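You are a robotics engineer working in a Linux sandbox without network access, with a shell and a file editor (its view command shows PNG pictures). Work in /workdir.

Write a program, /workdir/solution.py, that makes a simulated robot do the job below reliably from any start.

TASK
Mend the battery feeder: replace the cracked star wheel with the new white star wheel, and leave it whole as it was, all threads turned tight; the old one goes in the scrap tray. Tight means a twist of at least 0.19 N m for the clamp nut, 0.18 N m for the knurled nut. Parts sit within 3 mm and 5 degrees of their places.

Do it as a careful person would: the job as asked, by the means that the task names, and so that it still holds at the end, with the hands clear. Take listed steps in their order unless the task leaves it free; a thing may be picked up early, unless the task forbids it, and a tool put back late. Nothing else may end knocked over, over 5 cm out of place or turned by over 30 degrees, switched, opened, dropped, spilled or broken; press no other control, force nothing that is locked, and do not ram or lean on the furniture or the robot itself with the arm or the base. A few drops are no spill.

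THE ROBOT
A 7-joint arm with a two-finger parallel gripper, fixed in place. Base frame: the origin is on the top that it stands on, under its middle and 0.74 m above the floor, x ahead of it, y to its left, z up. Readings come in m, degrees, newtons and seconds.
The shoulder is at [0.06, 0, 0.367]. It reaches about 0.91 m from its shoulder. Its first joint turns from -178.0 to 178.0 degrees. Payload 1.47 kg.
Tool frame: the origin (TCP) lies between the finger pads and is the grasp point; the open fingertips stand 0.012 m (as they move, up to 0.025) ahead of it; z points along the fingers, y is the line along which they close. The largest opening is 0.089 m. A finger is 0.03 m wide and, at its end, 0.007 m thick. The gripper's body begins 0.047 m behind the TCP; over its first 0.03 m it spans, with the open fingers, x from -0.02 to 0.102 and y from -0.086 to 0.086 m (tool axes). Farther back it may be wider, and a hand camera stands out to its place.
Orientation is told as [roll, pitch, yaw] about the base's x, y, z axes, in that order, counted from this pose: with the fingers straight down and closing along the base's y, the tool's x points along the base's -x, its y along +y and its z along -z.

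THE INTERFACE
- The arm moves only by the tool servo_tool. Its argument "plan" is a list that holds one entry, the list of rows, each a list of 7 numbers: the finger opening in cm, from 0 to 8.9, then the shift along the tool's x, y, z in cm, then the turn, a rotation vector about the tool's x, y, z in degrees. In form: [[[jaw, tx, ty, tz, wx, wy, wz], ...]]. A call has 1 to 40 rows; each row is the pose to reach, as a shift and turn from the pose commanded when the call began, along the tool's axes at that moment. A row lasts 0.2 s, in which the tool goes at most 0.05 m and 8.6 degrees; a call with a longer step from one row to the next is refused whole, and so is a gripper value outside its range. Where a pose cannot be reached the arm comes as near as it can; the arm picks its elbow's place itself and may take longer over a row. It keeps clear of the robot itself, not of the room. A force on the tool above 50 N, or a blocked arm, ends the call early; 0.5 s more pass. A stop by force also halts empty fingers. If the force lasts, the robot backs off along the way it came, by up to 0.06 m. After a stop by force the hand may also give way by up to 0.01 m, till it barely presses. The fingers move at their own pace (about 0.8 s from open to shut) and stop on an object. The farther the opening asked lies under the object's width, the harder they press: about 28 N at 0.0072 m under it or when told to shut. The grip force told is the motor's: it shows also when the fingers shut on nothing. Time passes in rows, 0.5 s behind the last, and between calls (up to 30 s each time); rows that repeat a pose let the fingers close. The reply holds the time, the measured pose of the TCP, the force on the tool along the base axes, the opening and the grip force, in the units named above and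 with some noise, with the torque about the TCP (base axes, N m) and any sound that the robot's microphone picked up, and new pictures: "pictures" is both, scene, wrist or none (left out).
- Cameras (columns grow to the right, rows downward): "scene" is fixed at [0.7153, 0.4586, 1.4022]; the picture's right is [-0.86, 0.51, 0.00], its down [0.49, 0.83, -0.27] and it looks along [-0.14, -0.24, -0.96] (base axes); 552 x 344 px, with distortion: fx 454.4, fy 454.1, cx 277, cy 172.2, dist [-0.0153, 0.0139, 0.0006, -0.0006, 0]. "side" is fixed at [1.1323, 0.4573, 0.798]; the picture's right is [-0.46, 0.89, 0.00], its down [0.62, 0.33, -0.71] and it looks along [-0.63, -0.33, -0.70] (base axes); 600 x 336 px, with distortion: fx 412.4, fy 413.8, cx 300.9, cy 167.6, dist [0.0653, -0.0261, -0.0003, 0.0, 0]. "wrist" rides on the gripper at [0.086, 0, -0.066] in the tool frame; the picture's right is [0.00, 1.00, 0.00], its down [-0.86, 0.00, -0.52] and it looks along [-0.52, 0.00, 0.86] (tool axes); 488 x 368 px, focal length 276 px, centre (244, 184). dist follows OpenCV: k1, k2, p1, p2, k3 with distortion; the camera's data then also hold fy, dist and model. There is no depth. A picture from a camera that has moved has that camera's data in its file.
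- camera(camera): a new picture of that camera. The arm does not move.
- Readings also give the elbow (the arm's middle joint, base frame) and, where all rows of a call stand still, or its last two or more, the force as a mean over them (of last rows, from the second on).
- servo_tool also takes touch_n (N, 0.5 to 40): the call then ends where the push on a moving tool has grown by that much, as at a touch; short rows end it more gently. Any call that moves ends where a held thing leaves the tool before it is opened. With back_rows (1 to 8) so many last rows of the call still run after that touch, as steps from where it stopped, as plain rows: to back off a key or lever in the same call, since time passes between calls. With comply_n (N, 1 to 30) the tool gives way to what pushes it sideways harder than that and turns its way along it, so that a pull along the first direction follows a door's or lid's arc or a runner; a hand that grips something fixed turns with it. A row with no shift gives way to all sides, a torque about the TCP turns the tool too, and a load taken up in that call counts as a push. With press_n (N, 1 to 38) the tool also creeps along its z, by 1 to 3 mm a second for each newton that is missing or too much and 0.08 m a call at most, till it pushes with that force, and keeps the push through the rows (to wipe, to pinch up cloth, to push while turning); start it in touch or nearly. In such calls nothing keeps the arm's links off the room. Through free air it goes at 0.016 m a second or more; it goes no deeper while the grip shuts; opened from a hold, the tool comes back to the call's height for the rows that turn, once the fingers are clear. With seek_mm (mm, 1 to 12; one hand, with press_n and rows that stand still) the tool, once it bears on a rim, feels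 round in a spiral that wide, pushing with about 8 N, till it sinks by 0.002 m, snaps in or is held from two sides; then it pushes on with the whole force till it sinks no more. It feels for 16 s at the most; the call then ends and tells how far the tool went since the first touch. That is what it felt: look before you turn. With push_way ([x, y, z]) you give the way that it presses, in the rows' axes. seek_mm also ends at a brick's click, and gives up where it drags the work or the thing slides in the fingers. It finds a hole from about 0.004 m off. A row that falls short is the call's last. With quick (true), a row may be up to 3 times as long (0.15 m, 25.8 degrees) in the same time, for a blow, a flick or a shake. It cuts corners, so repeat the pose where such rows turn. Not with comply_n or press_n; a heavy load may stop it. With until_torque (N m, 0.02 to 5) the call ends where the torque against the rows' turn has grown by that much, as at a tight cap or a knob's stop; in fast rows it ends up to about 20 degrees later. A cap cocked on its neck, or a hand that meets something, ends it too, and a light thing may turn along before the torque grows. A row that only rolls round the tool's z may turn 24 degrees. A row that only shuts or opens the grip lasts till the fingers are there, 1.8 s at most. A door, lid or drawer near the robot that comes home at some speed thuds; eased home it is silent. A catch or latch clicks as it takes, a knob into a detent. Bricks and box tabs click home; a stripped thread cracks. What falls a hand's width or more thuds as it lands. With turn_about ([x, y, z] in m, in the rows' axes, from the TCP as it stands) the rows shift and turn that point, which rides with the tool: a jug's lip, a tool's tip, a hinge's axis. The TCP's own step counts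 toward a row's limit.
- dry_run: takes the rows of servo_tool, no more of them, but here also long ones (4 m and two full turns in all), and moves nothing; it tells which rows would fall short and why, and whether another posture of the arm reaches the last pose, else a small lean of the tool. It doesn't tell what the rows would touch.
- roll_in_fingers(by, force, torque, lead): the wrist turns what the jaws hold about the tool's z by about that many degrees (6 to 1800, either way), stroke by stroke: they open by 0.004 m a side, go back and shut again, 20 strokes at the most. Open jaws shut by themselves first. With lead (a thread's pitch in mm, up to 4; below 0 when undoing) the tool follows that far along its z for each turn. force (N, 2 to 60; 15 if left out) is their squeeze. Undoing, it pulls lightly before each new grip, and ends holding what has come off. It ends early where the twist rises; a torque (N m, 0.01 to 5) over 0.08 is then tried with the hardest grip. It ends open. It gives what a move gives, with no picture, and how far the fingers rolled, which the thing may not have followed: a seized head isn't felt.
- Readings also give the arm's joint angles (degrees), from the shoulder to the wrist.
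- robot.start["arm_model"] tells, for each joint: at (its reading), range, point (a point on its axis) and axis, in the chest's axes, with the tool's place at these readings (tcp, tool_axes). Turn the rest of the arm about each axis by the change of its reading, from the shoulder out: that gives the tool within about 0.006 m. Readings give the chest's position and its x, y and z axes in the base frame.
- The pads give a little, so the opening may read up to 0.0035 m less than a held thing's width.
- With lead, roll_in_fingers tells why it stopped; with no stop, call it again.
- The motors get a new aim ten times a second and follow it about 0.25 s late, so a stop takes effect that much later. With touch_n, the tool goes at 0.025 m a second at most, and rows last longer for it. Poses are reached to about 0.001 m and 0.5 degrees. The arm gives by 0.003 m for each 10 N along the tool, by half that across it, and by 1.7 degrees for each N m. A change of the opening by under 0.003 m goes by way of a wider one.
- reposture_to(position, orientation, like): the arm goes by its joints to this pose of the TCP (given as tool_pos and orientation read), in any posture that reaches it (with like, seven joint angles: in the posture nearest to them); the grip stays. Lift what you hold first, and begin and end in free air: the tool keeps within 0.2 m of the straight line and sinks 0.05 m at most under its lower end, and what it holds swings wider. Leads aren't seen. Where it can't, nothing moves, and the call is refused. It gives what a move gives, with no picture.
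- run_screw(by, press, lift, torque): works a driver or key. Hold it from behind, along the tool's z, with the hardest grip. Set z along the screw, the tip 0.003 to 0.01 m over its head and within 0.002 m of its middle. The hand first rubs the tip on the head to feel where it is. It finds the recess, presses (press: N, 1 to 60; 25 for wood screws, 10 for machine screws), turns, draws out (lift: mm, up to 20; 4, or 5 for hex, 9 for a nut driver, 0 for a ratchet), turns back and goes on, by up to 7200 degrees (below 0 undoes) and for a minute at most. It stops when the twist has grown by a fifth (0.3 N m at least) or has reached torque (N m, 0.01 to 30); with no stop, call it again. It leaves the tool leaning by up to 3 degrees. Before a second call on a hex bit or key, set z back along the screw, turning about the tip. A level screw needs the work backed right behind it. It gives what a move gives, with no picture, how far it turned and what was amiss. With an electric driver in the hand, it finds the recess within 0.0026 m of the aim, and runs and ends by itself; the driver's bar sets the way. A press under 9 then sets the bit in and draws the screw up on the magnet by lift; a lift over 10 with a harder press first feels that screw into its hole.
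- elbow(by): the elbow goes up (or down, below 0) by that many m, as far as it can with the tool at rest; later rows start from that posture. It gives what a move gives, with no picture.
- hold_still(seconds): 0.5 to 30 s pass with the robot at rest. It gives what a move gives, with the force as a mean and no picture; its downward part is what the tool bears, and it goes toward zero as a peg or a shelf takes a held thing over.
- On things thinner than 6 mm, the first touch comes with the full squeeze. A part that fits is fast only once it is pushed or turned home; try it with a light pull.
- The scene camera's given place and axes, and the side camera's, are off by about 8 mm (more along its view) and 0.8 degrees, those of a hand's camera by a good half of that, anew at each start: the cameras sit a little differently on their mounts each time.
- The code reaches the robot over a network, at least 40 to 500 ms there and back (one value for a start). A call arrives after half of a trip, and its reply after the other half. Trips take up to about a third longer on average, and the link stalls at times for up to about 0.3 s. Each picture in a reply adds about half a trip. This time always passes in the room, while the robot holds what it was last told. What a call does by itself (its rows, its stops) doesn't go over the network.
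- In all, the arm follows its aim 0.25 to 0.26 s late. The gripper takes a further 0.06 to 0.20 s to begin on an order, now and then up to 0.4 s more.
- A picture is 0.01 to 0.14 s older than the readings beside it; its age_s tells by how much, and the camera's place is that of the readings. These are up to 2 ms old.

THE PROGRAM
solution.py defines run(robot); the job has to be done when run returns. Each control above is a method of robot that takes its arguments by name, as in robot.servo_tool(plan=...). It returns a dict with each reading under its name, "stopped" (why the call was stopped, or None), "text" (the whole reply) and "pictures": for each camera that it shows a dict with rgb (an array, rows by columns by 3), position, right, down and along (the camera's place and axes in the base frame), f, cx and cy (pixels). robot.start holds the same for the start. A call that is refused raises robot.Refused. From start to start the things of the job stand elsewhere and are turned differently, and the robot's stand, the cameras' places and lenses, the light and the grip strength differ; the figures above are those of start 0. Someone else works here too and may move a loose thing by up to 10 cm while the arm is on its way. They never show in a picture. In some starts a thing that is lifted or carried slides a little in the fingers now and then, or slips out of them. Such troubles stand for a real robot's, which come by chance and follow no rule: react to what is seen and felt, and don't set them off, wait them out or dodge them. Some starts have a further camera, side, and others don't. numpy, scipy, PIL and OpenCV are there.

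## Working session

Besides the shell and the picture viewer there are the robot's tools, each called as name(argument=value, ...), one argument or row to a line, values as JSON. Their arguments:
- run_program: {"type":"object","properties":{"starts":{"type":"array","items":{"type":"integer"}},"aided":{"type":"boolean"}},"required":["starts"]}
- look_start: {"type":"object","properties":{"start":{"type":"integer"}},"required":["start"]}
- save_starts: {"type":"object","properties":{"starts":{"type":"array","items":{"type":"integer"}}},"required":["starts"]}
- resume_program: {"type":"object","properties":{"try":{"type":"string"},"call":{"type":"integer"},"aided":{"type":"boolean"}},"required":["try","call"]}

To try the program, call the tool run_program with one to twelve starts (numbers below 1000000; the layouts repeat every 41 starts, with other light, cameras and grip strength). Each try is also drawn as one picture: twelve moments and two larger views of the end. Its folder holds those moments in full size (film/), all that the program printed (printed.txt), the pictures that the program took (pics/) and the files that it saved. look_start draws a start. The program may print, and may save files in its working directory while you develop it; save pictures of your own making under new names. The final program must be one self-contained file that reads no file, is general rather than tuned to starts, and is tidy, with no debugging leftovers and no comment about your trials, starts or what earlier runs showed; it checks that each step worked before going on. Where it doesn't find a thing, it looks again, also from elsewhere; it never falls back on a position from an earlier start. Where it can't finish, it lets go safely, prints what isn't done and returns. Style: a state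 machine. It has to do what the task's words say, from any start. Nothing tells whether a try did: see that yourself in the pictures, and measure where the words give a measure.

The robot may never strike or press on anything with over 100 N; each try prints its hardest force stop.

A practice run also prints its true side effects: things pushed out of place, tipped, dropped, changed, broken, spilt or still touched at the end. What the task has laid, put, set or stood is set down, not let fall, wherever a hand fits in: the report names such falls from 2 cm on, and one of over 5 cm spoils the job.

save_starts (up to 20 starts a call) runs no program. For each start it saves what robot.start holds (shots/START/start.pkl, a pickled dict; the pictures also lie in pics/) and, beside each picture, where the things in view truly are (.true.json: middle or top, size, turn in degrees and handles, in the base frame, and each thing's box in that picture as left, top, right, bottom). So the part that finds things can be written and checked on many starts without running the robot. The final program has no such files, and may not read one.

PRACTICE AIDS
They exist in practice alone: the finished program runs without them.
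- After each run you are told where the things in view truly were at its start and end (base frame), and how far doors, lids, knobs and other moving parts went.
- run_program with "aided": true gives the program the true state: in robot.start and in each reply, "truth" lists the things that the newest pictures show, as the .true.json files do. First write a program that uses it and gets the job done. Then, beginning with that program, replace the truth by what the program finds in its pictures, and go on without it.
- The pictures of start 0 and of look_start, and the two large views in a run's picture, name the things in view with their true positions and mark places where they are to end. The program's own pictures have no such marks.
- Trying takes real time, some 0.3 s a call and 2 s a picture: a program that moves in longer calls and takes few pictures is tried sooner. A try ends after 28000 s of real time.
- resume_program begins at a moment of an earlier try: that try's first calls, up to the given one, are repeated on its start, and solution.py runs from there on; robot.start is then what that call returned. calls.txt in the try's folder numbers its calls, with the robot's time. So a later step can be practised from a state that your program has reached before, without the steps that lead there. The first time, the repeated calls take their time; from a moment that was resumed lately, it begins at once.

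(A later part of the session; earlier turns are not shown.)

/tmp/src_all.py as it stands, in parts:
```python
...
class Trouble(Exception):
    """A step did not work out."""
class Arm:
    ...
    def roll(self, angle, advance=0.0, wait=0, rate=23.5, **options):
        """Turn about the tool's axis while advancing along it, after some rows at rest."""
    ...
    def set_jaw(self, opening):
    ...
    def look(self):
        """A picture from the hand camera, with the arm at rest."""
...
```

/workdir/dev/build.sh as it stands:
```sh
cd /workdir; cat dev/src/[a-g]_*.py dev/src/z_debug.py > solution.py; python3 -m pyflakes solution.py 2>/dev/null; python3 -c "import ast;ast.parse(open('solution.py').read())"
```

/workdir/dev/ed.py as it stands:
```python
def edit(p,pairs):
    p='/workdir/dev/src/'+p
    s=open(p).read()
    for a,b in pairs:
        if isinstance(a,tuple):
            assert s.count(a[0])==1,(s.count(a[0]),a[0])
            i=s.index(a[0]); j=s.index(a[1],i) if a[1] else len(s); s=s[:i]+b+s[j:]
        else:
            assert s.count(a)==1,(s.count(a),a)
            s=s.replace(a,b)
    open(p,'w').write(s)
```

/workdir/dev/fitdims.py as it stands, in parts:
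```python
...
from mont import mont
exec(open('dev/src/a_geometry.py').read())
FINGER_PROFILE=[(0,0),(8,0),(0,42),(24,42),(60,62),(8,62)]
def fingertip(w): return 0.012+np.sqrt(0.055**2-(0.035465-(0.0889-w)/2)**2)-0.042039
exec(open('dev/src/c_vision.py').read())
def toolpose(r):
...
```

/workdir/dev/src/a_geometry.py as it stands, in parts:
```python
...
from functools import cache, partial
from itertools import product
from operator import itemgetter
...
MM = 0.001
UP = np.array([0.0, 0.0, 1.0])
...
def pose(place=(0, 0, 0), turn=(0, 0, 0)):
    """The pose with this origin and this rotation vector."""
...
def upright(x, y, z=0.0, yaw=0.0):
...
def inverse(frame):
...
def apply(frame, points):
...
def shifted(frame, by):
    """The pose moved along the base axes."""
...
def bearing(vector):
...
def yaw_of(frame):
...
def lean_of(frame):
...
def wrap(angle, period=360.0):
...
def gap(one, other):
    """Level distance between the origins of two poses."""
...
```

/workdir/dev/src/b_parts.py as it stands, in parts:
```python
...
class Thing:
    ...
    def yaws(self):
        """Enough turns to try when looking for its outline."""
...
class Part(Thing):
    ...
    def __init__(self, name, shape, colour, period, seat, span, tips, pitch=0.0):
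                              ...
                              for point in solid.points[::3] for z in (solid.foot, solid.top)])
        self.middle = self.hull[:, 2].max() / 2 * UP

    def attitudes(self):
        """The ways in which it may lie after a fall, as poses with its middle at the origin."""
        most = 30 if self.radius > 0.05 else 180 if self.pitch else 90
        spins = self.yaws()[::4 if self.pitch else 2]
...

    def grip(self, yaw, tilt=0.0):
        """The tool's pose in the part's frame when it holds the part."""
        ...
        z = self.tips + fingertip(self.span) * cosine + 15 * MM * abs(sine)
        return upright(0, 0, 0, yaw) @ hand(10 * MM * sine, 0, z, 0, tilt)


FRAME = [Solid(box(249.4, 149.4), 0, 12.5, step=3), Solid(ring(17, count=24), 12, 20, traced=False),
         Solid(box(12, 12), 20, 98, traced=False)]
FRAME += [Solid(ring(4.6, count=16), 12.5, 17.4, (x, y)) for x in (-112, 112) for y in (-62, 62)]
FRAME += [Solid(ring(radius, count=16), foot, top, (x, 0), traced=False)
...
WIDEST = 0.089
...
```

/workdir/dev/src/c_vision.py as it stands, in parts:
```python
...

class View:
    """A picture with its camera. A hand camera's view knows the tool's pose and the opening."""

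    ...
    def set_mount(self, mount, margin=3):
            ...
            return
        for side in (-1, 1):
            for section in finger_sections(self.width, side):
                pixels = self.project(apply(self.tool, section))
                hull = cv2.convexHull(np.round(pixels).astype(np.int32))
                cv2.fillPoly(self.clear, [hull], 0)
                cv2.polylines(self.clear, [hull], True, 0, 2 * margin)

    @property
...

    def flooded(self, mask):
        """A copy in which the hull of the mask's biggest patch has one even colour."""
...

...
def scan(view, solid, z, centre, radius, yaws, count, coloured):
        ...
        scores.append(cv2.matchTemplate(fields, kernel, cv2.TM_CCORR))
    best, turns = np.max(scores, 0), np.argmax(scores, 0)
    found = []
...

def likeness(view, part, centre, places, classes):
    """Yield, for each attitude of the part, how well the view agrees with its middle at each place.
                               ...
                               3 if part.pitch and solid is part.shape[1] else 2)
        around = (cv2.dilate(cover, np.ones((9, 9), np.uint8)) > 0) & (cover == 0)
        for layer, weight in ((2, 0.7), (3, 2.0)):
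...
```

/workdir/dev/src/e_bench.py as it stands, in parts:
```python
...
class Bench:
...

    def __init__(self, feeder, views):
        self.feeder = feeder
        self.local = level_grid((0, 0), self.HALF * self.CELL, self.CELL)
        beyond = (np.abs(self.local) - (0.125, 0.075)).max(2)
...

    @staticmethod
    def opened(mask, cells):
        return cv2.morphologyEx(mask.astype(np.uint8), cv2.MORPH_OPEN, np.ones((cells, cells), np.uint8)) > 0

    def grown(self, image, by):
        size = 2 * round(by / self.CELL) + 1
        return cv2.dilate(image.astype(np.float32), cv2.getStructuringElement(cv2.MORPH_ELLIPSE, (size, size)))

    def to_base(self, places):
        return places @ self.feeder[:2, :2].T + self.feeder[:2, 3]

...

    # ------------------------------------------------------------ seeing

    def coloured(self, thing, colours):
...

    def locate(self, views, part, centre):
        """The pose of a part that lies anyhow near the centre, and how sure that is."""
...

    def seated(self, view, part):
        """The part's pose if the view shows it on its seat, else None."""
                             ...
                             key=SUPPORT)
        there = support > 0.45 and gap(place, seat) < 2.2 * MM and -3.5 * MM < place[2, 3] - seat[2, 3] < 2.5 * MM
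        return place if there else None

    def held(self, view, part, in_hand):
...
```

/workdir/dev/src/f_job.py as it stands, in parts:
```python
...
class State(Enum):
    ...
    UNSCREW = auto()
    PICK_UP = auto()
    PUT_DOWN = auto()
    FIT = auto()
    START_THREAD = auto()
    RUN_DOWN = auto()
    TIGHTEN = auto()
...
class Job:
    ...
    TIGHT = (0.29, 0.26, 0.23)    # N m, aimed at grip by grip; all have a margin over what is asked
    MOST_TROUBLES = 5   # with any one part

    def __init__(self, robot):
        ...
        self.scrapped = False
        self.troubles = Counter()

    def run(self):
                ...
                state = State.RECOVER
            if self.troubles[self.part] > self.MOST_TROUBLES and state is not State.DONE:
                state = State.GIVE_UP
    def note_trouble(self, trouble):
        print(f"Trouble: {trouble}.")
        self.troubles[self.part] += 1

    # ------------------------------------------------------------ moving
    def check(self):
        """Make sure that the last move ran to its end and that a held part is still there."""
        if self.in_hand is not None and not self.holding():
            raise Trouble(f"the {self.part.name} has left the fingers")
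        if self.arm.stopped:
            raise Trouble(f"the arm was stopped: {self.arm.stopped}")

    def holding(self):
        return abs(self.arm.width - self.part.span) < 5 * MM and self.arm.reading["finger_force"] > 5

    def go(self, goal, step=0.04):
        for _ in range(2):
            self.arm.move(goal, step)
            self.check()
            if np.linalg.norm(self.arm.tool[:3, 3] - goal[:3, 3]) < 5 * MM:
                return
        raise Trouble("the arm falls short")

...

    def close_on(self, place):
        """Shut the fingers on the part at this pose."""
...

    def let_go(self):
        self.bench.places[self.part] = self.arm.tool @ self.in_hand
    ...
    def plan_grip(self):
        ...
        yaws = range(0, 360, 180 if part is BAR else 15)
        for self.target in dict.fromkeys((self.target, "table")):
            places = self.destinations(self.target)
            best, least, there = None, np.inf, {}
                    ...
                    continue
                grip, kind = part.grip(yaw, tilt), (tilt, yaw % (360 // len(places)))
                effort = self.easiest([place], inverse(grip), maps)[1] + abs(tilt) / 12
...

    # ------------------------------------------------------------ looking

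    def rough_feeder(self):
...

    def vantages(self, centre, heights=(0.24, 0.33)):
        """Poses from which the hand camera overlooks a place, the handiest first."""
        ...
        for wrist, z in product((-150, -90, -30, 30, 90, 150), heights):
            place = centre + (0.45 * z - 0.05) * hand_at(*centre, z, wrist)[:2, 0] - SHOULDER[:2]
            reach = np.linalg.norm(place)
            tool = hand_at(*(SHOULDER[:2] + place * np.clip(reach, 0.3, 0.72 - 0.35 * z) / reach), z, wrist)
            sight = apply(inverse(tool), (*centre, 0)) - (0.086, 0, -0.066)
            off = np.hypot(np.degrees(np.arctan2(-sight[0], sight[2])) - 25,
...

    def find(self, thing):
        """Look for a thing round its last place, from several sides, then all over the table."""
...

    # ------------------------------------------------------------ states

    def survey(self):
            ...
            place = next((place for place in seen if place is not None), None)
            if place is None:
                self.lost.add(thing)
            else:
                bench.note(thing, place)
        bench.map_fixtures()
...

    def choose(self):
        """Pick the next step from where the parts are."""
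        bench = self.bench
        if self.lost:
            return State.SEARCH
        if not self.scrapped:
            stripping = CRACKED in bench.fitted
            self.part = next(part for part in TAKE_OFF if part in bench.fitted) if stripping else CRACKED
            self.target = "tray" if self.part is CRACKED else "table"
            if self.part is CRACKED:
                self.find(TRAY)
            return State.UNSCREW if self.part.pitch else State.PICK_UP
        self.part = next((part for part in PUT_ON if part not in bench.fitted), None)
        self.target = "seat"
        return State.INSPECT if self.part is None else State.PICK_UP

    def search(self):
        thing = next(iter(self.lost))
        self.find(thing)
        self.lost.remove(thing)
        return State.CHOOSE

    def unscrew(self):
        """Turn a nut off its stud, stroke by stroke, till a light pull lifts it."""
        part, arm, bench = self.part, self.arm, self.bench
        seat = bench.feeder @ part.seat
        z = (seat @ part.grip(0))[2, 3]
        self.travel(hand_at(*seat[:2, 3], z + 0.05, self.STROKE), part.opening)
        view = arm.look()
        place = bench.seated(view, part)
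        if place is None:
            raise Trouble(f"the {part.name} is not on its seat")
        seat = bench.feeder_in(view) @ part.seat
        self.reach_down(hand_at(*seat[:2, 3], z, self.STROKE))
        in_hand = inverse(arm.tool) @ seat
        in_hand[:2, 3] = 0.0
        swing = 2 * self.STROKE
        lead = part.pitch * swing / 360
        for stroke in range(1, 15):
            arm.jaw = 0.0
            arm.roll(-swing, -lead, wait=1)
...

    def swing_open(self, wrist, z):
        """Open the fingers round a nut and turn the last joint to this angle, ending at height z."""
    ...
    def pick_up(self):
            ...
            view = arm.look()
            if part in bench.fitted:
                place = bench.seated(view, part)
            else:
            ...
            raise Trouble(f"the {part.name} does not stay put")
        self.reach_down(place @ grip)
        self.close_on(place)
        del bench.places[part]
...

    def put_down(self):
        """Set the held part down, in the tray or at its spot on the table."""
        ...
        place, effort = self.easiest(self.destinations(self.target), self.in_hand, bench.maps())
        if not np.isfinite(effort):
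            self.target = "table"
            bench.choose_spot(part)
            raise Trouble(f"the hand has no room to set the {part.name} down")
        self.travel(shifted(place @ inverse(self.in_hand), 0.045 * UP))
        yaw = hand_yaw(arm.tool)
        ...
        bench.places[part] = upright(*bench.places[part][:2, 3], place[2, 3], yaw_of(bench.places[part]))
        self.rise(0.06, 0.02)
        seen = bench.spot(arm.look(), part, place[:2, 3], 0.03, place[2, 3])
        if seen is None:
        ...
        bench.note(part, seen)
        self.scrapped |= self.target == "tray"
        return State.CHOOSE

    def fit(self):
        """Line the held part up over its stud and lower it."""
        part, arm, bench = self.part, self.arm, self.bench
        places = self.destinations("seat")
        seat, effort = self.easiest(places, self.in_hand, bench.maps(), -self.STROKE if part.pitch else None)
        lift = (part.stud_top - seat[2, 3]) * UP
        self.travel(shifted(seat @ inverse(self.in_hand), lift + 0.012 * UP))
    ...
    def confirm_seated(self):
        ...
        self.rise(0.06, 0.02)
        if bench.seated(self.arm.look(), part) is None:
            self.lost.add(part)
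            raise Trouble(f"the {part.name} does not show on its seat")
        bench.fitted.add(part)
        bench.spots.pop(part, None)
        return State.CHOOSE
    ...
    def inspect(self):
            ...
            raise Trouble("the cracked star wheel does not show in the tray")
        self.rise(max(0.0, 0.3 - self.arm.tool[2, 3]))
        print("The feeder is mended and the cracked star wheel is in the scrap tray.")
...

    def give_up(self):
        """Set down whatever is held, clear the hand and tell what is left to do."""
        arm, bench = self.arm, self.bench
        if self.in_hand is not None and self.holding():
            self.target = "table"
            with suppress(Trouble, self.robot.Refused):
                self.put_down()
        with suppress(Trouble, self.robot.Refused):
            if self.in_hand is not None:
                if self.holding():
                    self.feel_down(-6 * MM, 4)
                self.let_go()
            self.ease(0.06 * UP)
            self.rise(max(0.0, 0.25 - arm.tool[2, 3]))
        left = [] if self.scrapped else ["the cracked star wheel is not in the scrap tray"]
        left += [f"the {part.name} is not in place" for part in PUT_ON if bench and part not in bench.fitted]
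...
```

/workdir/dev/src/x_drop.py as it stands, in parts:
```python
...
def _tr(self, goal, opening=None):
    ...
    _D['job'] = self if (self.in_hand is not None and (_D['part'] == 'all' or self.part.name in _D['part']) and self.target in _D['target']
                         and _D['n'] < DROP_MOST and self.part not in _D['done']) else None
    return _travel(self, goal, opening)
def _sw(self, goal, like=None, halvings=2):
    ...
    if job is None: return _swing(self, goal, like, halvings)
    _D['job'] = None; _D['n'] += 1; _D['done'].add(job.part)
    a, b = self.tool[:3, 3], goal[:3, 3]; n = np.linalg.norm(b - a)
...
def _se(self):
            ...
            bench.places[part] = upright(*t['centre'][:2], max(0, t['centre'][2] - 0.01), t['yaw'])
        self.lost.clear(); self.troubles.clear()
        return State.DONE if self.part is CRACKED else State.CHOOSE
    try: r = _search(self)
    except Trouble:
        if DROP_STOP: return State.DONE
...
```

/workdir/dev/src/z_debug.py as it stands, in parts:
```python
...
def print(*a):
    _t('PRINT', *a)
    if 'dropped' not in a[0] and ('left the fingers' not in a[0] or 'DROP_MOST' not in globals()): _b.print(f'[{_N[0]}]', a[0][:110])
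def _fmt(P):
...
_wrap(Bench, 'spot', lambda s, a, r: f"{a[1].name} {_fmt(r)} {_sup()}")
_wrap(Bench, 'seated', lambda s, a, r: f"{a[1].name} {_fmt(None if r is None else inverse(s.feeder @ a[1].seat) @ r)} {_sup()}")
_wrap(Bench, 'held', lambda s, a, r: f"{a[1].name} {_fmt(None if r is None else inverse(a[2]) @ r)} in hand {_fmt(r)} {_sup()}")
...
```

```bash
cd /workdir && python3 - <<'E'
import sys; sys.path.insert(0,'dev')
from ed import edit
edit('b_parts.py',[
('''        self.middle = self.hull[:, 2].max() / 2 * UP
''','''        self.middle = self.hull[:, 2].max() / 2 * UP
        self.small = self.radius < 0.05
'''),
('most = 30 if self.radius > 0.05 else 180 if self.pitch else 90','most = 180 if self.pitch else 90 if self.small else 30'),
('''        return upright(0, 0, 0, yaw) @ hand(10 * MM * sine, 0, z, 0, tilt)
''','''        return upright(0, 0, 0, yaw) @ hand(10 * MM * sine, 0, z, 0, tilt)

    def pinch(self, point, yaw, tilt, slide=0.0):
        """The tool's pose with its fingertips just past a point, which lies slide off their middle."""
        return hand(*point, yaw, tilt) @ pose((slide, 0, 4 * MM - fingertip(self.span)))
'''),
])
edit('c_vision.py',[
('''    def flooded(self''','''    def silhouette(self, points):
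        """The pixels within the hull of these points."""
        hull = cv2.convexHull(np.round(self.project(points)).astype(np.int32))
        return cv2.fillConvexPoly(np.zeros_like(self.clear), hull, 1)

    def flooded(self'''),
('''        for side in (-1, 1):
            for section in finger_sections(self.width, side):
                pixels = self.project(apply(self.tool, section))
                hull = cv2.convexHull(np.round(pixels).astype(np.int32))
                cv2.fillPoly(self.clear, [hull], 0)
                cv2.polylines(self.clear, [hull], True, 0, 2 * margin)
''','''        fingers = sum(self.silhouette(apply(self.tool, section))
                      for side in (-1, 1) for section in finger_sections(self.width, side))
        self.clear[widened(fingers, margin) > 0] = 0
'''),
('''class View:''','''def widened(image, by):
    """The greatest value within so many pixels of each pixel."""
    return cv2.dilate(image, cv2.getStructuringElement(cv2.MORPH_ELLIPSE, (2 * by + 1, 2 * by + 1)))


def peaks_of(image, least, apart):
    """Yield row and column of an image's peaks, the highest first."""
    image = image.copy()
    while image.max() > least:
        row, column = np.unravel_index(image.argmax(), image.shape)
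        cv2.circle(image, (int(column), int(row)), apart, least - 1, -1)
        yield row, column


class View:'''),
(('''    best, turns = np.max(scores''','def likeness'),'''    turns = np.argmax(scores, 0)
    return [upright(*grid[row + half, column + half], z, yaws[turns[row, column]])
            for row, column in islice(peaks_of(np.max(scores, 0), 0.2, 3), count)]


'''),
("around = (cv2.dilate(cover, np.ones((9, 9), np.uint8)) > 0) & (cover == 0)","around = (widened(cover, 4) > 0) & (cover == 0)"),
])
edit('a_geometry.py',[('from itertools import product','from itertools import islice, product')])
edit('e_bench.py',[
(('''    @staticmethod
    def opened''','    def to_base'),'''    @staticmethod
    def opened(image, cells):
        """The map without what is narrower than so many cells."""
        square = np.ones((cells, cells), np.uint8)
        return cv2.morphologyEx(image.astype(np.float32), cv2.MORPH_OPEN, square).astype(image.dtype)

    def grown(self, image, by):
        return widened(image.astype(np.float32), round(by / self.CELL))

'''),
('''    # ------------------------------------------------------------ seeing
''','''    def on_stud(self, part, place):
        return gap(place, self.feeder @ part.seat) < 8 * MM and place[2, 3] > part.seat[2, 3] - 5 * MM

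    def at_seat(self, part, place):
        seat = self.feeder @ part.seat
        return gap(place, seat) < 2.2 * MM and -3.5 * MM < place[2, 3] - seat[2, 3] < 2.5 * MM and lean_of(place) < 4

    def in_tray(self, place):
        return np.abs(apply(inverse(self.places[TRAY]), place[:3, 3])).max() < 0.05 and place[2, 3] < 0.02

    @staticmethod
    def on_table(place):
        return abs(place[2, 3]) < 3 * MM and lean_of(place) < 4

    # ------------------------------------------------------------ seeing
'''),
(('    def locate(self','    def seated(self'),'''    def suspects(self, view, part):
        """Places where the view shows the part's colour, or a nut's brass, and no known thing explains it."""
        floor = self.opened(self.relief(self.things(part)), 7)
        points = np.dstack([self.to_base(self.local), floor + part.middle[2]])
        table = ~self.opened(~self.table, 49) & (self.fixtures == 0)
        found = []
        for thing, size in [(part, part.radius)] + [(DISC, 7 * MM)] * bool(part.pitch):
            mask = self.stands_out(thing, view.smooth) * view.clear
            covers = [view.silhouette(apply(place, solid.corners))
                      for shape, place in self.things(part) for solid in shape]
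            for cover in [cover for cover in covers if (mask & cover).sum() > 0.4 * (view.clear & cover).sum()]:
                mask[widened(cover, 4) > 0] = 0
            share = (view.sample(view.project(points), mask) * table).astype(np.float32)
            share = cv2.GaussianBlur(share, (0, 0), size / 2 / self.CELL)
            found += [(points[peak], share[peak])
                      for peak in islice(peaks_of(share, 0.2, int(2 * part.radius / self.CELL)), 2)]
        return [point for point, _ in sorted(found, key=SUPPORT, reverse=True)]

    def locate(self, views, part, centre):
        """The pose of a part that lies anyhow near the centre, or None."""
        flat = level_grid(centre, 2 * part.radius, part.radius / 12)
        levels = centre[2] + np.arange(-0.025, 0.025, part.radius / 10)
        places = np.vstack([np.dstack([flat, np.full(flat.shape[:2], z)]) for z in levels if z > 0])
        free = places[..., 2] > self.read(self.opened(self.heights(part), 7), places)
        classes = partial(self.stands_out, part), partial(self.coloured, DISC)
        guesses = []
        for attitude, *scores in zip(part.attitudes(),
                                     *(likeness(view, part, centre, places, classes) for view in views)):
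            score = np.mean(scores, 0) * free
            guesses.append((shifted(attitude, places.reshape(-1, 3)[score.argmax()]), score.max()))
        best, least, others = None, 1.0, self.things(part)
        for guess, score in sorted(guesses, key=SUPPORT)[-8:]:
            middle = guess @ pose(part.middle)
            place, _ = fit(views, part.shape, lambda v: middle @ pose(v[:3], v[3:]) @ pose(-part.middle),
                           [0.1 * part.radius] * 3 + [4] * 3, others, REACHES if part.small else (12, 8, 6) + REACHES)
            support = np.mean([Trace(view, part.shape, place, others, 1.5).support(place) for view in views])
            if score > 0.35 and support > 0.5 and score + support > least:
                best, least = place, score + support
        return best

'''),
('''        there = support > 0.45 and gap(place, seat) < 2.2 * MM and -3.5 * MM < place[2, 3] - seat[2, 3] < 2.5 * MM
        return place if there else None
''','''        return place if support > 0.45 and self.at_seat(part, place) else None
'''),
])
edit('f_job.py',[
('''    PICK_UP = auto()
    PUT_DOWN = auto()
''','''    PICK_UP = auto()
    RETRIEVE = auto()
    PUT_DOWN = auto()
    LAY_DOWN = auto()
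'''),
('MOST_TROUBLES = 5 ','MOST_TROUBLES = 8 '),
(('    def close_on(self','    def let_go'),'''    def take(self, place, tool):
        """Grip the part, which lies at this place, with the tool at that pose, and lift it clear."""
        part, arm, bench = self.part, self.arm, self.bench
        self.reach_down(tool)
        arm.set_jaw(0.0)
        if not self.holding():
            raise Trouble(f"the fingers did not get the {part.name}")
        self.in_hand = inverse(arm.tool) @ place
        self.in_hand[1, 3] = 0.0
        del bench.places[part]
        bench.fitted.discard(part)
        self.lift_clear()

    def lift_clear(self):
        """Ease the held part off its stud, or off its place and out from under the robot's mounting plate."""
        if self.bench.on_stud(self.part, self.arm.tool @ self.in_hand):
            self.ease(max(self.part.stud_top + 4 * MM - self.foot(), 5 * MM) * UP)
            return
        self.ease(0.025 * UP)
        corners = STAND[0].outline
        offsets = apply(self.arm.tool, self.load())[:, :2] - corners.mean(0)
        beyond = np.abs(offsets) - np.ptp(corners, axis=0) / 2
        if beyond.max(1).min() < 3 * MM:
            axis = beyond.mean(0).argmax()
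            self.ease(np.eye(3)[axis] * np.copysign(6 * MM - beyond[:, axis].min(), offsets[:, axis].mean()))

'''),
('''        for self.target in dict.fromkeys((self.target, "table")):
''','''        lifts = (0,) if part in bench.fitted or bench.on_table(place) else (0, 2, 4)
        for lift, self.target in product(lifts, dict.fromkeys((self.target, "table"))):
'''),
('grip, kind = part.grip(yaw, tilt), (tilt','grip, kind = shifted(part.grip(yaw, tilt), lift * MM * UP), (tilt'),
('''    # ------------------------------------------------------------ looking
''','''    def layings(self):
        """The poses of the tool in which it can lay a small part on its spot, each with its effort."""
        part, bench = self.part, self.bench
        point, maps = apply(self.destinations("table")[0], 0.018 * UP), bench.maps(part)
        tools = [part.pinch(point, yaw, tilt) for yaw in range(0, 360, 30) for tilt in self.TILTS]
        efforts = [bench.effort(tool, part.opening, maps) for tool in tools]
        return [(tool, effort) for tool, effort in zip(tools, efforts) if np.isfinite(effort)]

    def best_laying(self, layings, in_hand):
        """The one that leaves the part upright, or else on its rim with its top toward the robot."""
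        fingers = np.vstack(finger_sections(self.part.span, 1))

        def cost(tool):
            place = tool @ in_hand
            fall = apply(place, self.part.hull)[:, 2].min() - apply(tool, fingers)[:, 2].min()
            away = abs(wrap(bearing(-place[:3, 2]) - azimuth(place[:3, 3])))
            lean = lean_of(place)
            return max(0.0, fall / MM) + (lean / 6 if lean < 20 else 10 + abs(lean - 90) / 5 + away / 20)

        return min(((tool, effort + cost(tool)) for tool, effort in layings), key=SUPPORT, default=(None, np.inf))

    def plan_turn(self):
        """The tool's pose for gripping a toppled part so that it can be turned toward upright."""
        part, bench = self.part, self.bench
        place, maps, layings = bench.places[part], bench.maps(part), self.layings()
        axis, core = place[:3, 2], apply(place, (0, 0, part.middle[2] + part.shape[0].foot / 3))
        best, least = None, np.inf
        for yaw, tilt, slide in product(range(0, 360, 15), self.TILTS, range(-12, 13, 4)):
            tool = part.pinch(core, bearing(axis) + yaw, tilt, slide * MM)
            if abs(tool[:3, 1] @ axis) > 0.2:
                continue
            effort = bench.effort(shifted(tool, -2.5 * MM * UP), part.opening, maps) + abs(slide) / 8
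            if effort < least:
                effort += self.best_laying(layings, inverse(tool) @ place)[1]
            if effort < least:
                best, least = tool, effort
        if best is None:
            raise Trouble(f"the hand has no room to grip the {part.name}")
        return best

    # ------------------------------------------------------------ looking
'''),
('''    MOST_TROUBLES''','''    TILTS = range(-30, 46, 15)    # of the tool, for turning a toppled part
    MOST_TROUBLES'''),
(('    def find(self, thing)','    # ------------------------------------------------------------ states'),'''    def views_from(self, tools):
        for tool in tools:
            self.travel(tool, WIDEST)
            yield self.arm.look()

    def overviews(self, last):
        """Yield views of a place from three sides, then views of all the table, each with its centre."""
        areas = self.bench.to_base(np.array(list(product((0.25, 0, -0.25), (-0.08, 0.2)))))
        areas = sorted(areas, key=lambda centre: np.linalg.norm(centre - last))
        for centre, looks in [(last, 3)] + [(centre, 2) for centre in areas]:
            for view in self.views_from(self.vantages(centre)[:looks]):
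                yield view, centre

    def find_tray(self):
        bench = self.bench
        for view, centre in self.overviews(bench.places.get(TRAY, bench.feeder)[:2, 3]):
            place = bench.spot(view, TRAY, centre, 0.25)
            if place is not None:
                bench.note(TRAY, place)
                return
        raise Trouble("the scrap tray is not to be seen")

    def examine(self, part, point):
        """The part's pose if close views from three sides show it near this point, else None."""
        heights = point[2] + 0.7 * part.radius + np.array([0.09, 0.15, 0.21])
        views = list(self.views_from(self.vantages(point[:2], heights, point[2])[:3]))
        return self.bench.locate(views, part, point) if len(views) > 1 else None

    def leads(self, part):
        """Yield the points where a lost part may be, the likeliest first."""
        bench = self.bench
        last, seat = bench.places.pop(part, bench.feeder), bench.feeder @ part.seat
        if gap(last, seat) < 0.02:
            yield apply(seat, part.middle)
        for count, (view, _) in enumerate(self.overviews(last[:2, 3]), 1):
            yield from bench.suspects(view, part)
            if count == 3:
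                yield np.r_[last[:2, 3], 0.025]

    def find(self, part):
        """Look closely wherever the part may be, and record how it lies."""
        bench, tried = self.bench, []
        for point in self.leads(part):
            if any(np.linalg.norm(point - other) < part.radius + 5 * MM for other in tried):
                continue
            tried.append(point)
            place = self.examine(part, point)
            if place is None:
                continue
            if bench.at_seat(part, place) and not part.pitch:
                bench.fitted.add(part)
                place = bench.feeder @ part.seat
            elif bench.on_table(place):
                place = upright(*place[:2, 3], 0, yaw_of(place))
            bench.places[part] = place
            if part is CRACKED:
                self.scrapped &= bench.in_tray(place)
            return
        self.troubles[part] += self.MOST_TROUBLES // 2
        raise Trouble(f"the {part.name} is not to be seen")

'''),
('def vantages(self, centre, heights=(0.24, 0.33)):','def vantages(self, centre, heights=(0.24, 0.33), level=0.0):'),
('(0.45 * z - 0.05) *','(0.45 * (z - level) - 0.05) *'),
('(*centre, 0)) - (0.086','(*centre, level)) - (0.086'),
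(('    def choose(self):','    def swing_open'),'''    def choose(self):
        """Pick the next step from where the parts are. A part that has gone astray comes first."""
        bench = self.bench
        if self.lost:
            return State.SEARCH
        loose = [part for part in PUT_ON + [CRACKED] * (not self.scrapped) if part not in bench.fitted]
        astray = [part for part in loose if not bench.on_table(bench.places[part])]
        if astray:
            self.part = astray[0]
        elif CRACKED in bench.fitted:
            self.part = next(part for part in TAKE_OFF if part in bench.fitted)
        elif loose:
            self.part = CRACKED if CRACKED in loose else loose[0]
        else:
            return State.INSPECT
        if self.part is CRACKED:
            self.find_tray()
            self.target = "tray"
        else:
            self.target = "table" if astray or CRACKED in bench.fitted else "seat"
        if self.part.pitch and bench.on_stud(self.part, bench.places[self.part]):
            return State.UNSCREW
        return State.RETRIEVE if astray else State.PICK_UP

    def search(self):
        thing = next(iter(self.lost))
        if thing is TRAY:
            self.find_tray()
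        else:
            self.part = thing
            self.find(thing)
        self.lost.remove(thing)
        return State.CHOOSE

    def unscrew(self):
        """Turn a nut off its stud, stroke by stroke, till a light pull lifts it."""
        part, arm, bench = self.part, self.arm, self.bench
        rise = max(0.0, bench.places[part][2, 3] - part.seat[2, 3])
        z = (part.seat @ part.grip(0))[2, 3] + rise
        self.travel(hand_at(*(bench.feeder @ part.seat)[:2, 3], z + 0.05, self.STROKE), part.opening)
        view = arm.look()
        if part in bench.fitted and bench.seated(view, part) is None:
            bench.fitted.remove(part)
            raise Trouble(f"the {part.name} does not show on its seat")
        place = shifted(bench.feeder_in(view) @ part.seat, rise * UP)
        self.reach_down(hand_at(*place[:2, 3], z, self.STROKE))
        in_hand = inverse(arm.tool) @ place
        in_hand[:2, 3] = 0.0
        swing = 2 * self.STROKE
        lead = part.pitch * swing / 360
        for stroke in range(1, 15):
            arm.jaw = 0.0
            arm.roll(-swing, -lead, wait=1)
            bench.fitted.discard(part)
            self.check()
            if abs(arm.width - part.span) > 4 * MM:
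                raise Trouble(f"the fingers did not get the {part.name}")
            if rise + stroke * MM > 4.5 * MM and not self.resists_pull():
                self.in_hand = in_hand
                del bench.places[part]
                self.rise(0.012, 0.006)
                return State.PUT_DOWN
            self.swing_open(self.STROKE, z + np.clip(7 * MM - rise, 0, 0.9 * lead * stroke))
        raise Trouble(f"the {part.name} does not come off")

'''),
(('            if place is None:\n                self.lost.add(part)\n                raise Trouble(f"the {part.name} is not where it was")','            if part in bench.fitted:\n                place = upright'),'''            if place is None:
                bench.fitted.discard(part)
                raise Trouble(f"the {part.name} is not where it was")
'''),
(('        self.reach_down(place @ grip)\n','    def put_down'),'''        if part not in bench.fitted:
            bench.spots[part] = place
        self.take(place, place @ grip)
        return State.FIT if self.target == "seat" else State.PUT_DOWN

    def retrieve(self):
        """Pick up a part that has fallen on something or has toppled."""
        part, place = self.part, self.bench.places[self.part]
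        self.note_trouble(f"the {part.name} has gone astray")
        toppled = part.small and lean_of(place) > 35
        tool = self.plan_turn() if toppled else place @ self.plan_grip()
        self.travel(shifted(tool, 0.05 * UP), part.opening)
        self.take(place, tool)
        return State.LAY_DOWN if toppled else State.PUT_DOWN

    def lay_down(self):
        """Lay down a small part that is held aslant, as near to upright as the hand can tilt."""
        tool, _ = self.best_laying(self.layings(), self.in_hand)
        if tool is None:
            self.bench.choose_spot(self.part)
            raise Trouble(f"the hand has no room to lay the {self.part.name} down")
        self.travel(shifted(tool, 0.025 * UP))
        self.feel_down(self.foot() - 0.045, 3.5)
        self.let_go()
        self.lost.add(self.part)
        self.rise(0.04, 0.008)
        return State.SEARCH

'''),
('''        if not np.isfinite(effort):
            self.target = "table"
''','''        if not np.isfinite(effort):
            if part.small and lean_of(self.in_hand) < 160:
                return State.LAY_DOWN
            self.target = "table"
'''),
(('''        self.rise(0.06, 0.02)
        seen = bench.spot''','    def fit(self)'),'''        self.scrapped |= self.target == "tray"
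        self.rise(0.06, 0.02)
        seen = bench.spot(arm.look(), part, place[:2, 3], 0.03, place[2, 3])
        if seen is None:
            raise Trouble(f"the {part.name} is not where it was set down")
        bench.note(part, seen)
        return State.CHOOSE

'''),
(('        if bench.seated(self.arm.look(), part) is None:','        bench.fitted.add(part)\n        bench.spots'),'''        place = bench.seated(self.arm.look(), part)
        if place is None:
            place = self.examine(part, apply(bench.places[part], part.middle))
        if place is None or not bench.at_seat(part, place):
            raise Trouble(f"the {part.name} does not show on its seat")
'''),
(('        self.find(TRAY)\n        tray =','        self.rise(max(0.0, 0.3'),'''        self.find_tray()
        if bench.spot(self.arm.look(), CRACKED, bench.places[TRAY][:2, 3], 0.04, TRAY_FLOOR) is None:
            self.find(CRACKED)
        if not self.scrapped:
            raise Trouble("the cracked star wheel is not in the tray")
'''),
(('        if self.in_hand is not None and not self.holding():\n            bench.places','    def give_up'),'''        if self.in_hand is not None and not self.holding():
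            self.let_go()
        if self.in_hand is not None:
            self.lift_clear()
            self.target = "table"
            return State.PUT_DOWN
        if part is not None:
            arm.set_jaw(part.opening)
            if part not in bench.fitted:
                self.lost.add(part)
        if arm.tool[2, 3] < 0.22:
            self.rise(0.05, 0.01)
        return State.CHOOSE

'''),
])
E
grep -n "close_on\|draw_out\|self.find(\|lost" dev/src/f_job.py; python3 - <<'E'
import sys; sys.path.insert(0,'/workdir/dev')
from straydata import *
import time
S=[s for s in samples() if s['truth']['centre'][2]<0.125]
for i,s in enumerate(S):
    B,part,t=s['bench'],s['part'],np.array(s['truth']['centre']); t0=time.time(); out=[]
    for v in s['farv']:
        vis=v.shows(v.project(t[None]))[0]
        out.append(('' if vis else 'x')+','.join(str(round(np.linalg.norm(p-t)*1000)) for p in B.suspects(v,part)))
    print(i,part.name[:10],s['truth']['tilt'],out,round(time.time()-t0,1))
E
```

```text
36:        self.lost = set()
348:        """Yield the points where a lost part may be, the likeliest first."""
406:                self.lost.add(thing)
418:        if self.lost:
440:        thing = next(iter(self.lost))
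445:            self.find(thing)
446:        self.lost.remove(thing)
544:        self.lost.add(self.part)
693:            self.find(CRACKED)
714:                self.lost.add(part)
0 guard bar 180 ['4', '4', '4'] 0.2
1 clamp nut 90 ['7,283,248,55', '12,7,98', '8,147'] 0.3
2 clamp disc 0 ['21', '10', '4,85'] 0.1
3 right knur 90 ['429,7,452', '416,422,10', '5,21,266'] 0.3
4 left knurl 90 ['x629,603', 'x113,447,370', '4,221,108'] 0.3
5 guard bar 0 ['2', '2', '4'] 0.2
6 clamp nut 180 ['x161', '3,275,13,183', '12,12,278,85'] 0.3
7 clamp disc 180 ['1', '1', '1'] 0.3
8 blue star  17 ['18', '19', '18'] 0.2
9 spacer 0 ['2,213', '2,178', '2,174'] 0.2
10 cracked st 180 ['31', '18', '37'] 0.2
11 left knurl 0 ['72,91', '1,87', '2,297'] 0.3
12 guard bar 180 ['5', '1', '3'] 0.2
13 clamp nut 180 ['3,15,74', '3,19,96', '9,17,98'] 0.3
14 clamp disc 3 ['66,5', '3,81', '9,73'] 0.2
15 blue star  13 ['15', '14', '16'] 0.2
16 spacer 90 ['11,38', '11,191', '11,189'] 0.2
17 cracked st 0 ['31', '36', '41'] 0.2
18 right knur 41 ['320,8,254', '500,443,9', '256,123,10'] 0.4
19 left knurl 56 ['4,438', '85,214', '303,287'] 0.3
20 guard bar 180 ['3', '2', '3'] 0.2
21 clamp nut 90 ['8,418,14', '413,450,14,229', '417,7,385'] 0.3
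22 clamp disc 0 ['5', '4', '3'] 0.2
23 blue star  6 ['7', '7', '7'] 0.2
24 spacer 34 ['11,186', '11,174', '11,151'] 0.2
25 cracked st 0 ['12', '13', '13'] 0.2
26 right knur 180 ['572,599,8', '4,446,336', '323,377,8'] 0.3
27 left knurl 0 ['77,104', '3,298,236', '4,231'] 0.3
28 guard bar 1 ['160', '59', ''] 0.2
29 clamp nut 43 ['7,8,384', '7,158,10', '8,9,134'] 0.3
30 clamp disc 180 ['4', '6', '3'] 0.2
31 blue star  0 ['1', '1', '4'] 0.2
32 spacer 0 ['3,279', '1,208', '1,167'] 0.2
33 left knurl 55 ['4,243', '8,243,8', '3,279'] 0.3
34 guard bar 0 ['24', '24', '24'] 0.2
35 clamp nut 44 ['242,6,79', '242,6,444', '239,383,22,260'] 0.3
36 clamp disc 152 ['10,282', '9,282', '13,276'] 0.2
37 blue star  14 ['16', '15', '15'] 0.2
38 spacer 180 ['8,364', '15,21', '4,175'] 0.2
39 right knur 0 ['449,6', '6,459', '5,112'] 0.3
40 left knurl 56 ['89,77', '165,173', '307,315,10'] 0.3
41 guard bar 180 ['4', '11', '2'] 0.2
42 clamp nut 46 ['6', '4,189,422', '6'] 0.3
43 clamp disc 0 ['2', '2', '2'] 0.2
```

```bash
cd /workdir && python3 - <<'E'
import sys; sys.path.insert(0,'dev')
from ed import edit
edit('e_bench.py',[
('def suspects(self, view, part):','def suspects(self, view, part, centre):'),
('''        table = ~self.opened(~self.table, 49) & (self.fixtures == 0)
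''','''        near = np.linalg.norm(points[..., :2] - centre, axis=2) < 0.26
        table = near & ~self.opened(~self.table, 49) & (self.fixtures == 0)
'''),
('''            found += [(points[peak], share[peak])
                      for peak in islice(peaks_of(share, 0.2, int(2 * part.radius / self.CELL)), 2)]
        return [point for point, _ in sorted(found, key=SUPPORT, reverse=True)]
''','''            found += [(points[peak], share[peak] - 2 * np.linalg.norm(points[peak][:2] - centre))
                      for peak in islice(peaks_of(share, 0.2, int(2 * part.radius / self.CELL)), 2)]
        return [point for point, _ in sorted(found, key=SUPPORT, reverse=True)]
'''),
])
edit('f_job.py',[
(('    MOST_TROUBLES = ','\n\n    def __init__'),'    MOST_ATTEMPTS = 16    # grips and troubles with any one part'),
('self.troubles = Counter()','self.attempts = Counter()'),
('if self.troubles[self.part] > self.MOST_TROUBLES','if self.attempts[self.part] > self.MOST_ATTEMPTS'),
('''        self.troubles[self.part] += 1
''','''        self.attempts[self.part] += 1
'''),
('self.troubles[part] += self.MOST_TROUBLES // 2','self.attempts[part] += self.MOST_ATTEMPTS // 2'),
('''        self.reach_down(tool)
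        arm.set_jaw(0.0)
''','''        self.attempts[part] += 1
        self.reach_down(tool)
        arm.set_jaw(0.0)
'''),
('''        self.note_trouble(f"the {part.name} has gone astray")
''',''),
('''        last, seat = bench.places.pop(part, bench.feeder), bench.feeder @ part.seat
''','''        last = bench.places[part] = upright(*bench.places.get(part, bench.feeder)[:2, 3])
        seat = bench.feeder @ part.seat
'''),
('''        for count, (view, _) in enumerate(self.overviews(last[:2, 3]), 1):
            yield from bench.suspects(view, part)
''','''        for count, (view, centre) in enumerate(self.overviews(last[:2, 3]), 1):
            yield from bench.suspects(view, part, centre)
'''),
(('        if self.in_hand is not None and not self.holding():\n            self.let_go()','        if arm.tool[2, 3] < 0.22'),'''        if self.in_hand is not None and self.holding():
            with suppress(Trouble):
                self.lift_clear()
                self.target = "table"
                return State.PUT_DOWN
        if self.in_hand is not None:
            self.let_go()
        elif part is not None:
            arm.set_jaw(part.opening)
        if part is not None and part not in bench.fitted:
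            self.lost.add(part)
'''),
])
edit('z_debug.py',[
("_wrap(Bench, 'seated'","_wrap(Bench, 'locate', lambda s, a, r: f\"{a[1].name} near {np.round(a[2]*1000).tolist()} {_fmt(r)} feeder frame {_fmt(None if r is None else inverse(s.feeder) @ r)} {_sup()}\")\n_wrap(Job, 'plan_turn', lambda s, a, r: _fmt(r))\n_wrap(Bench, 'seated'"),
("""    if 'dropped' not in a[0] and ('left the fingers' not in a[0] or 'DROP_MOST' not in globals()): _b.print""","""    if 'dropped' not in a[0] and ('left the fingers' not in a[0] or 'DROP_MOST' not in globals()): _b.print"""),
])
s=open('dev/src/x_drop.py').read()
s=s.replace("self.part not in _D['done']","(self.part, self.target == 'seat') not in _D['done']").replace("_D['done'].add(job.part)","_D['done'].add((job.part, job.target == 'seat'))").replace('self.troubles.clear()','self.attempts.clear()')
s=s.replace("    try: r = _search(self)\n","    try: r = _search(self); _t('  TRUTH', [(t['centre'], t.get('tilt')) for t in self.arm.reading.get('truth', []) if 'centre' in t and gap(pose(t['centre']), self.bench.places[self.part]) < 0.03])\n")
open('dev/src/x_drop.py','w').write(s)
E
cat > dev/mkdrop.py <<'E'
# usage: mkdrop.py most stop seed start:part,part:target ...
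import sys,pickle,os,numpy as np
N={'rn':'right knurled nut','ln':'left knurled nut','bar':'guard bar','knob':'clamp nut','disc':'clamp disc','blue':'blue star wheel','sp':'spacer','cr':'cracked star wheel','wh':'white star wheel'}
plan={}
for a in sys.argv[4:]:
    s,p,t=a.split(':')
    key=None if s=='*' else tuple(np.round(pickle.load(open(f'/workdir/shots/{s}/start.pkl','rb'))['tool_pos'],3).tolist())
    assert key not in plan,a
    plan[key]=('all' if p=='all' else [N[q] for q in p.split(',')],t)
os.system('sh /workdir/dev/build.sh')
open('/workdir/solution.py','a').write(f'\nDROP_PLAN={plan!r}\nDROP_MOST={sys.argv[1]}\nDROP_STOP={sys.argv[2]}\nDROP_SEED={sys.argv[3]}\n'+open('/workdir/dev/src/x_drop.py').read())
E
cat >> dev/src/x_drop.py <<'E'
_choose = Job.choose
def _ch(self):
    if DROP_STOP == 1 and self.scrapped and not self.lost: return State.DONE
    return _choose(self)
Job.choose = _ch
E
python3 dev/mkdrop.py 99 1 0 '*:all:table tray' && python3 -c "
import ast;ast.parse(open('solution.py').read()); exec(open('solution.py').read().replace(\"open('trace.txt', 'w')\",\"None\"))" && echo ok; python3 -m pyflakes solution.py | head
```

```text
ok
python3.13: No module named pyflakes
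```

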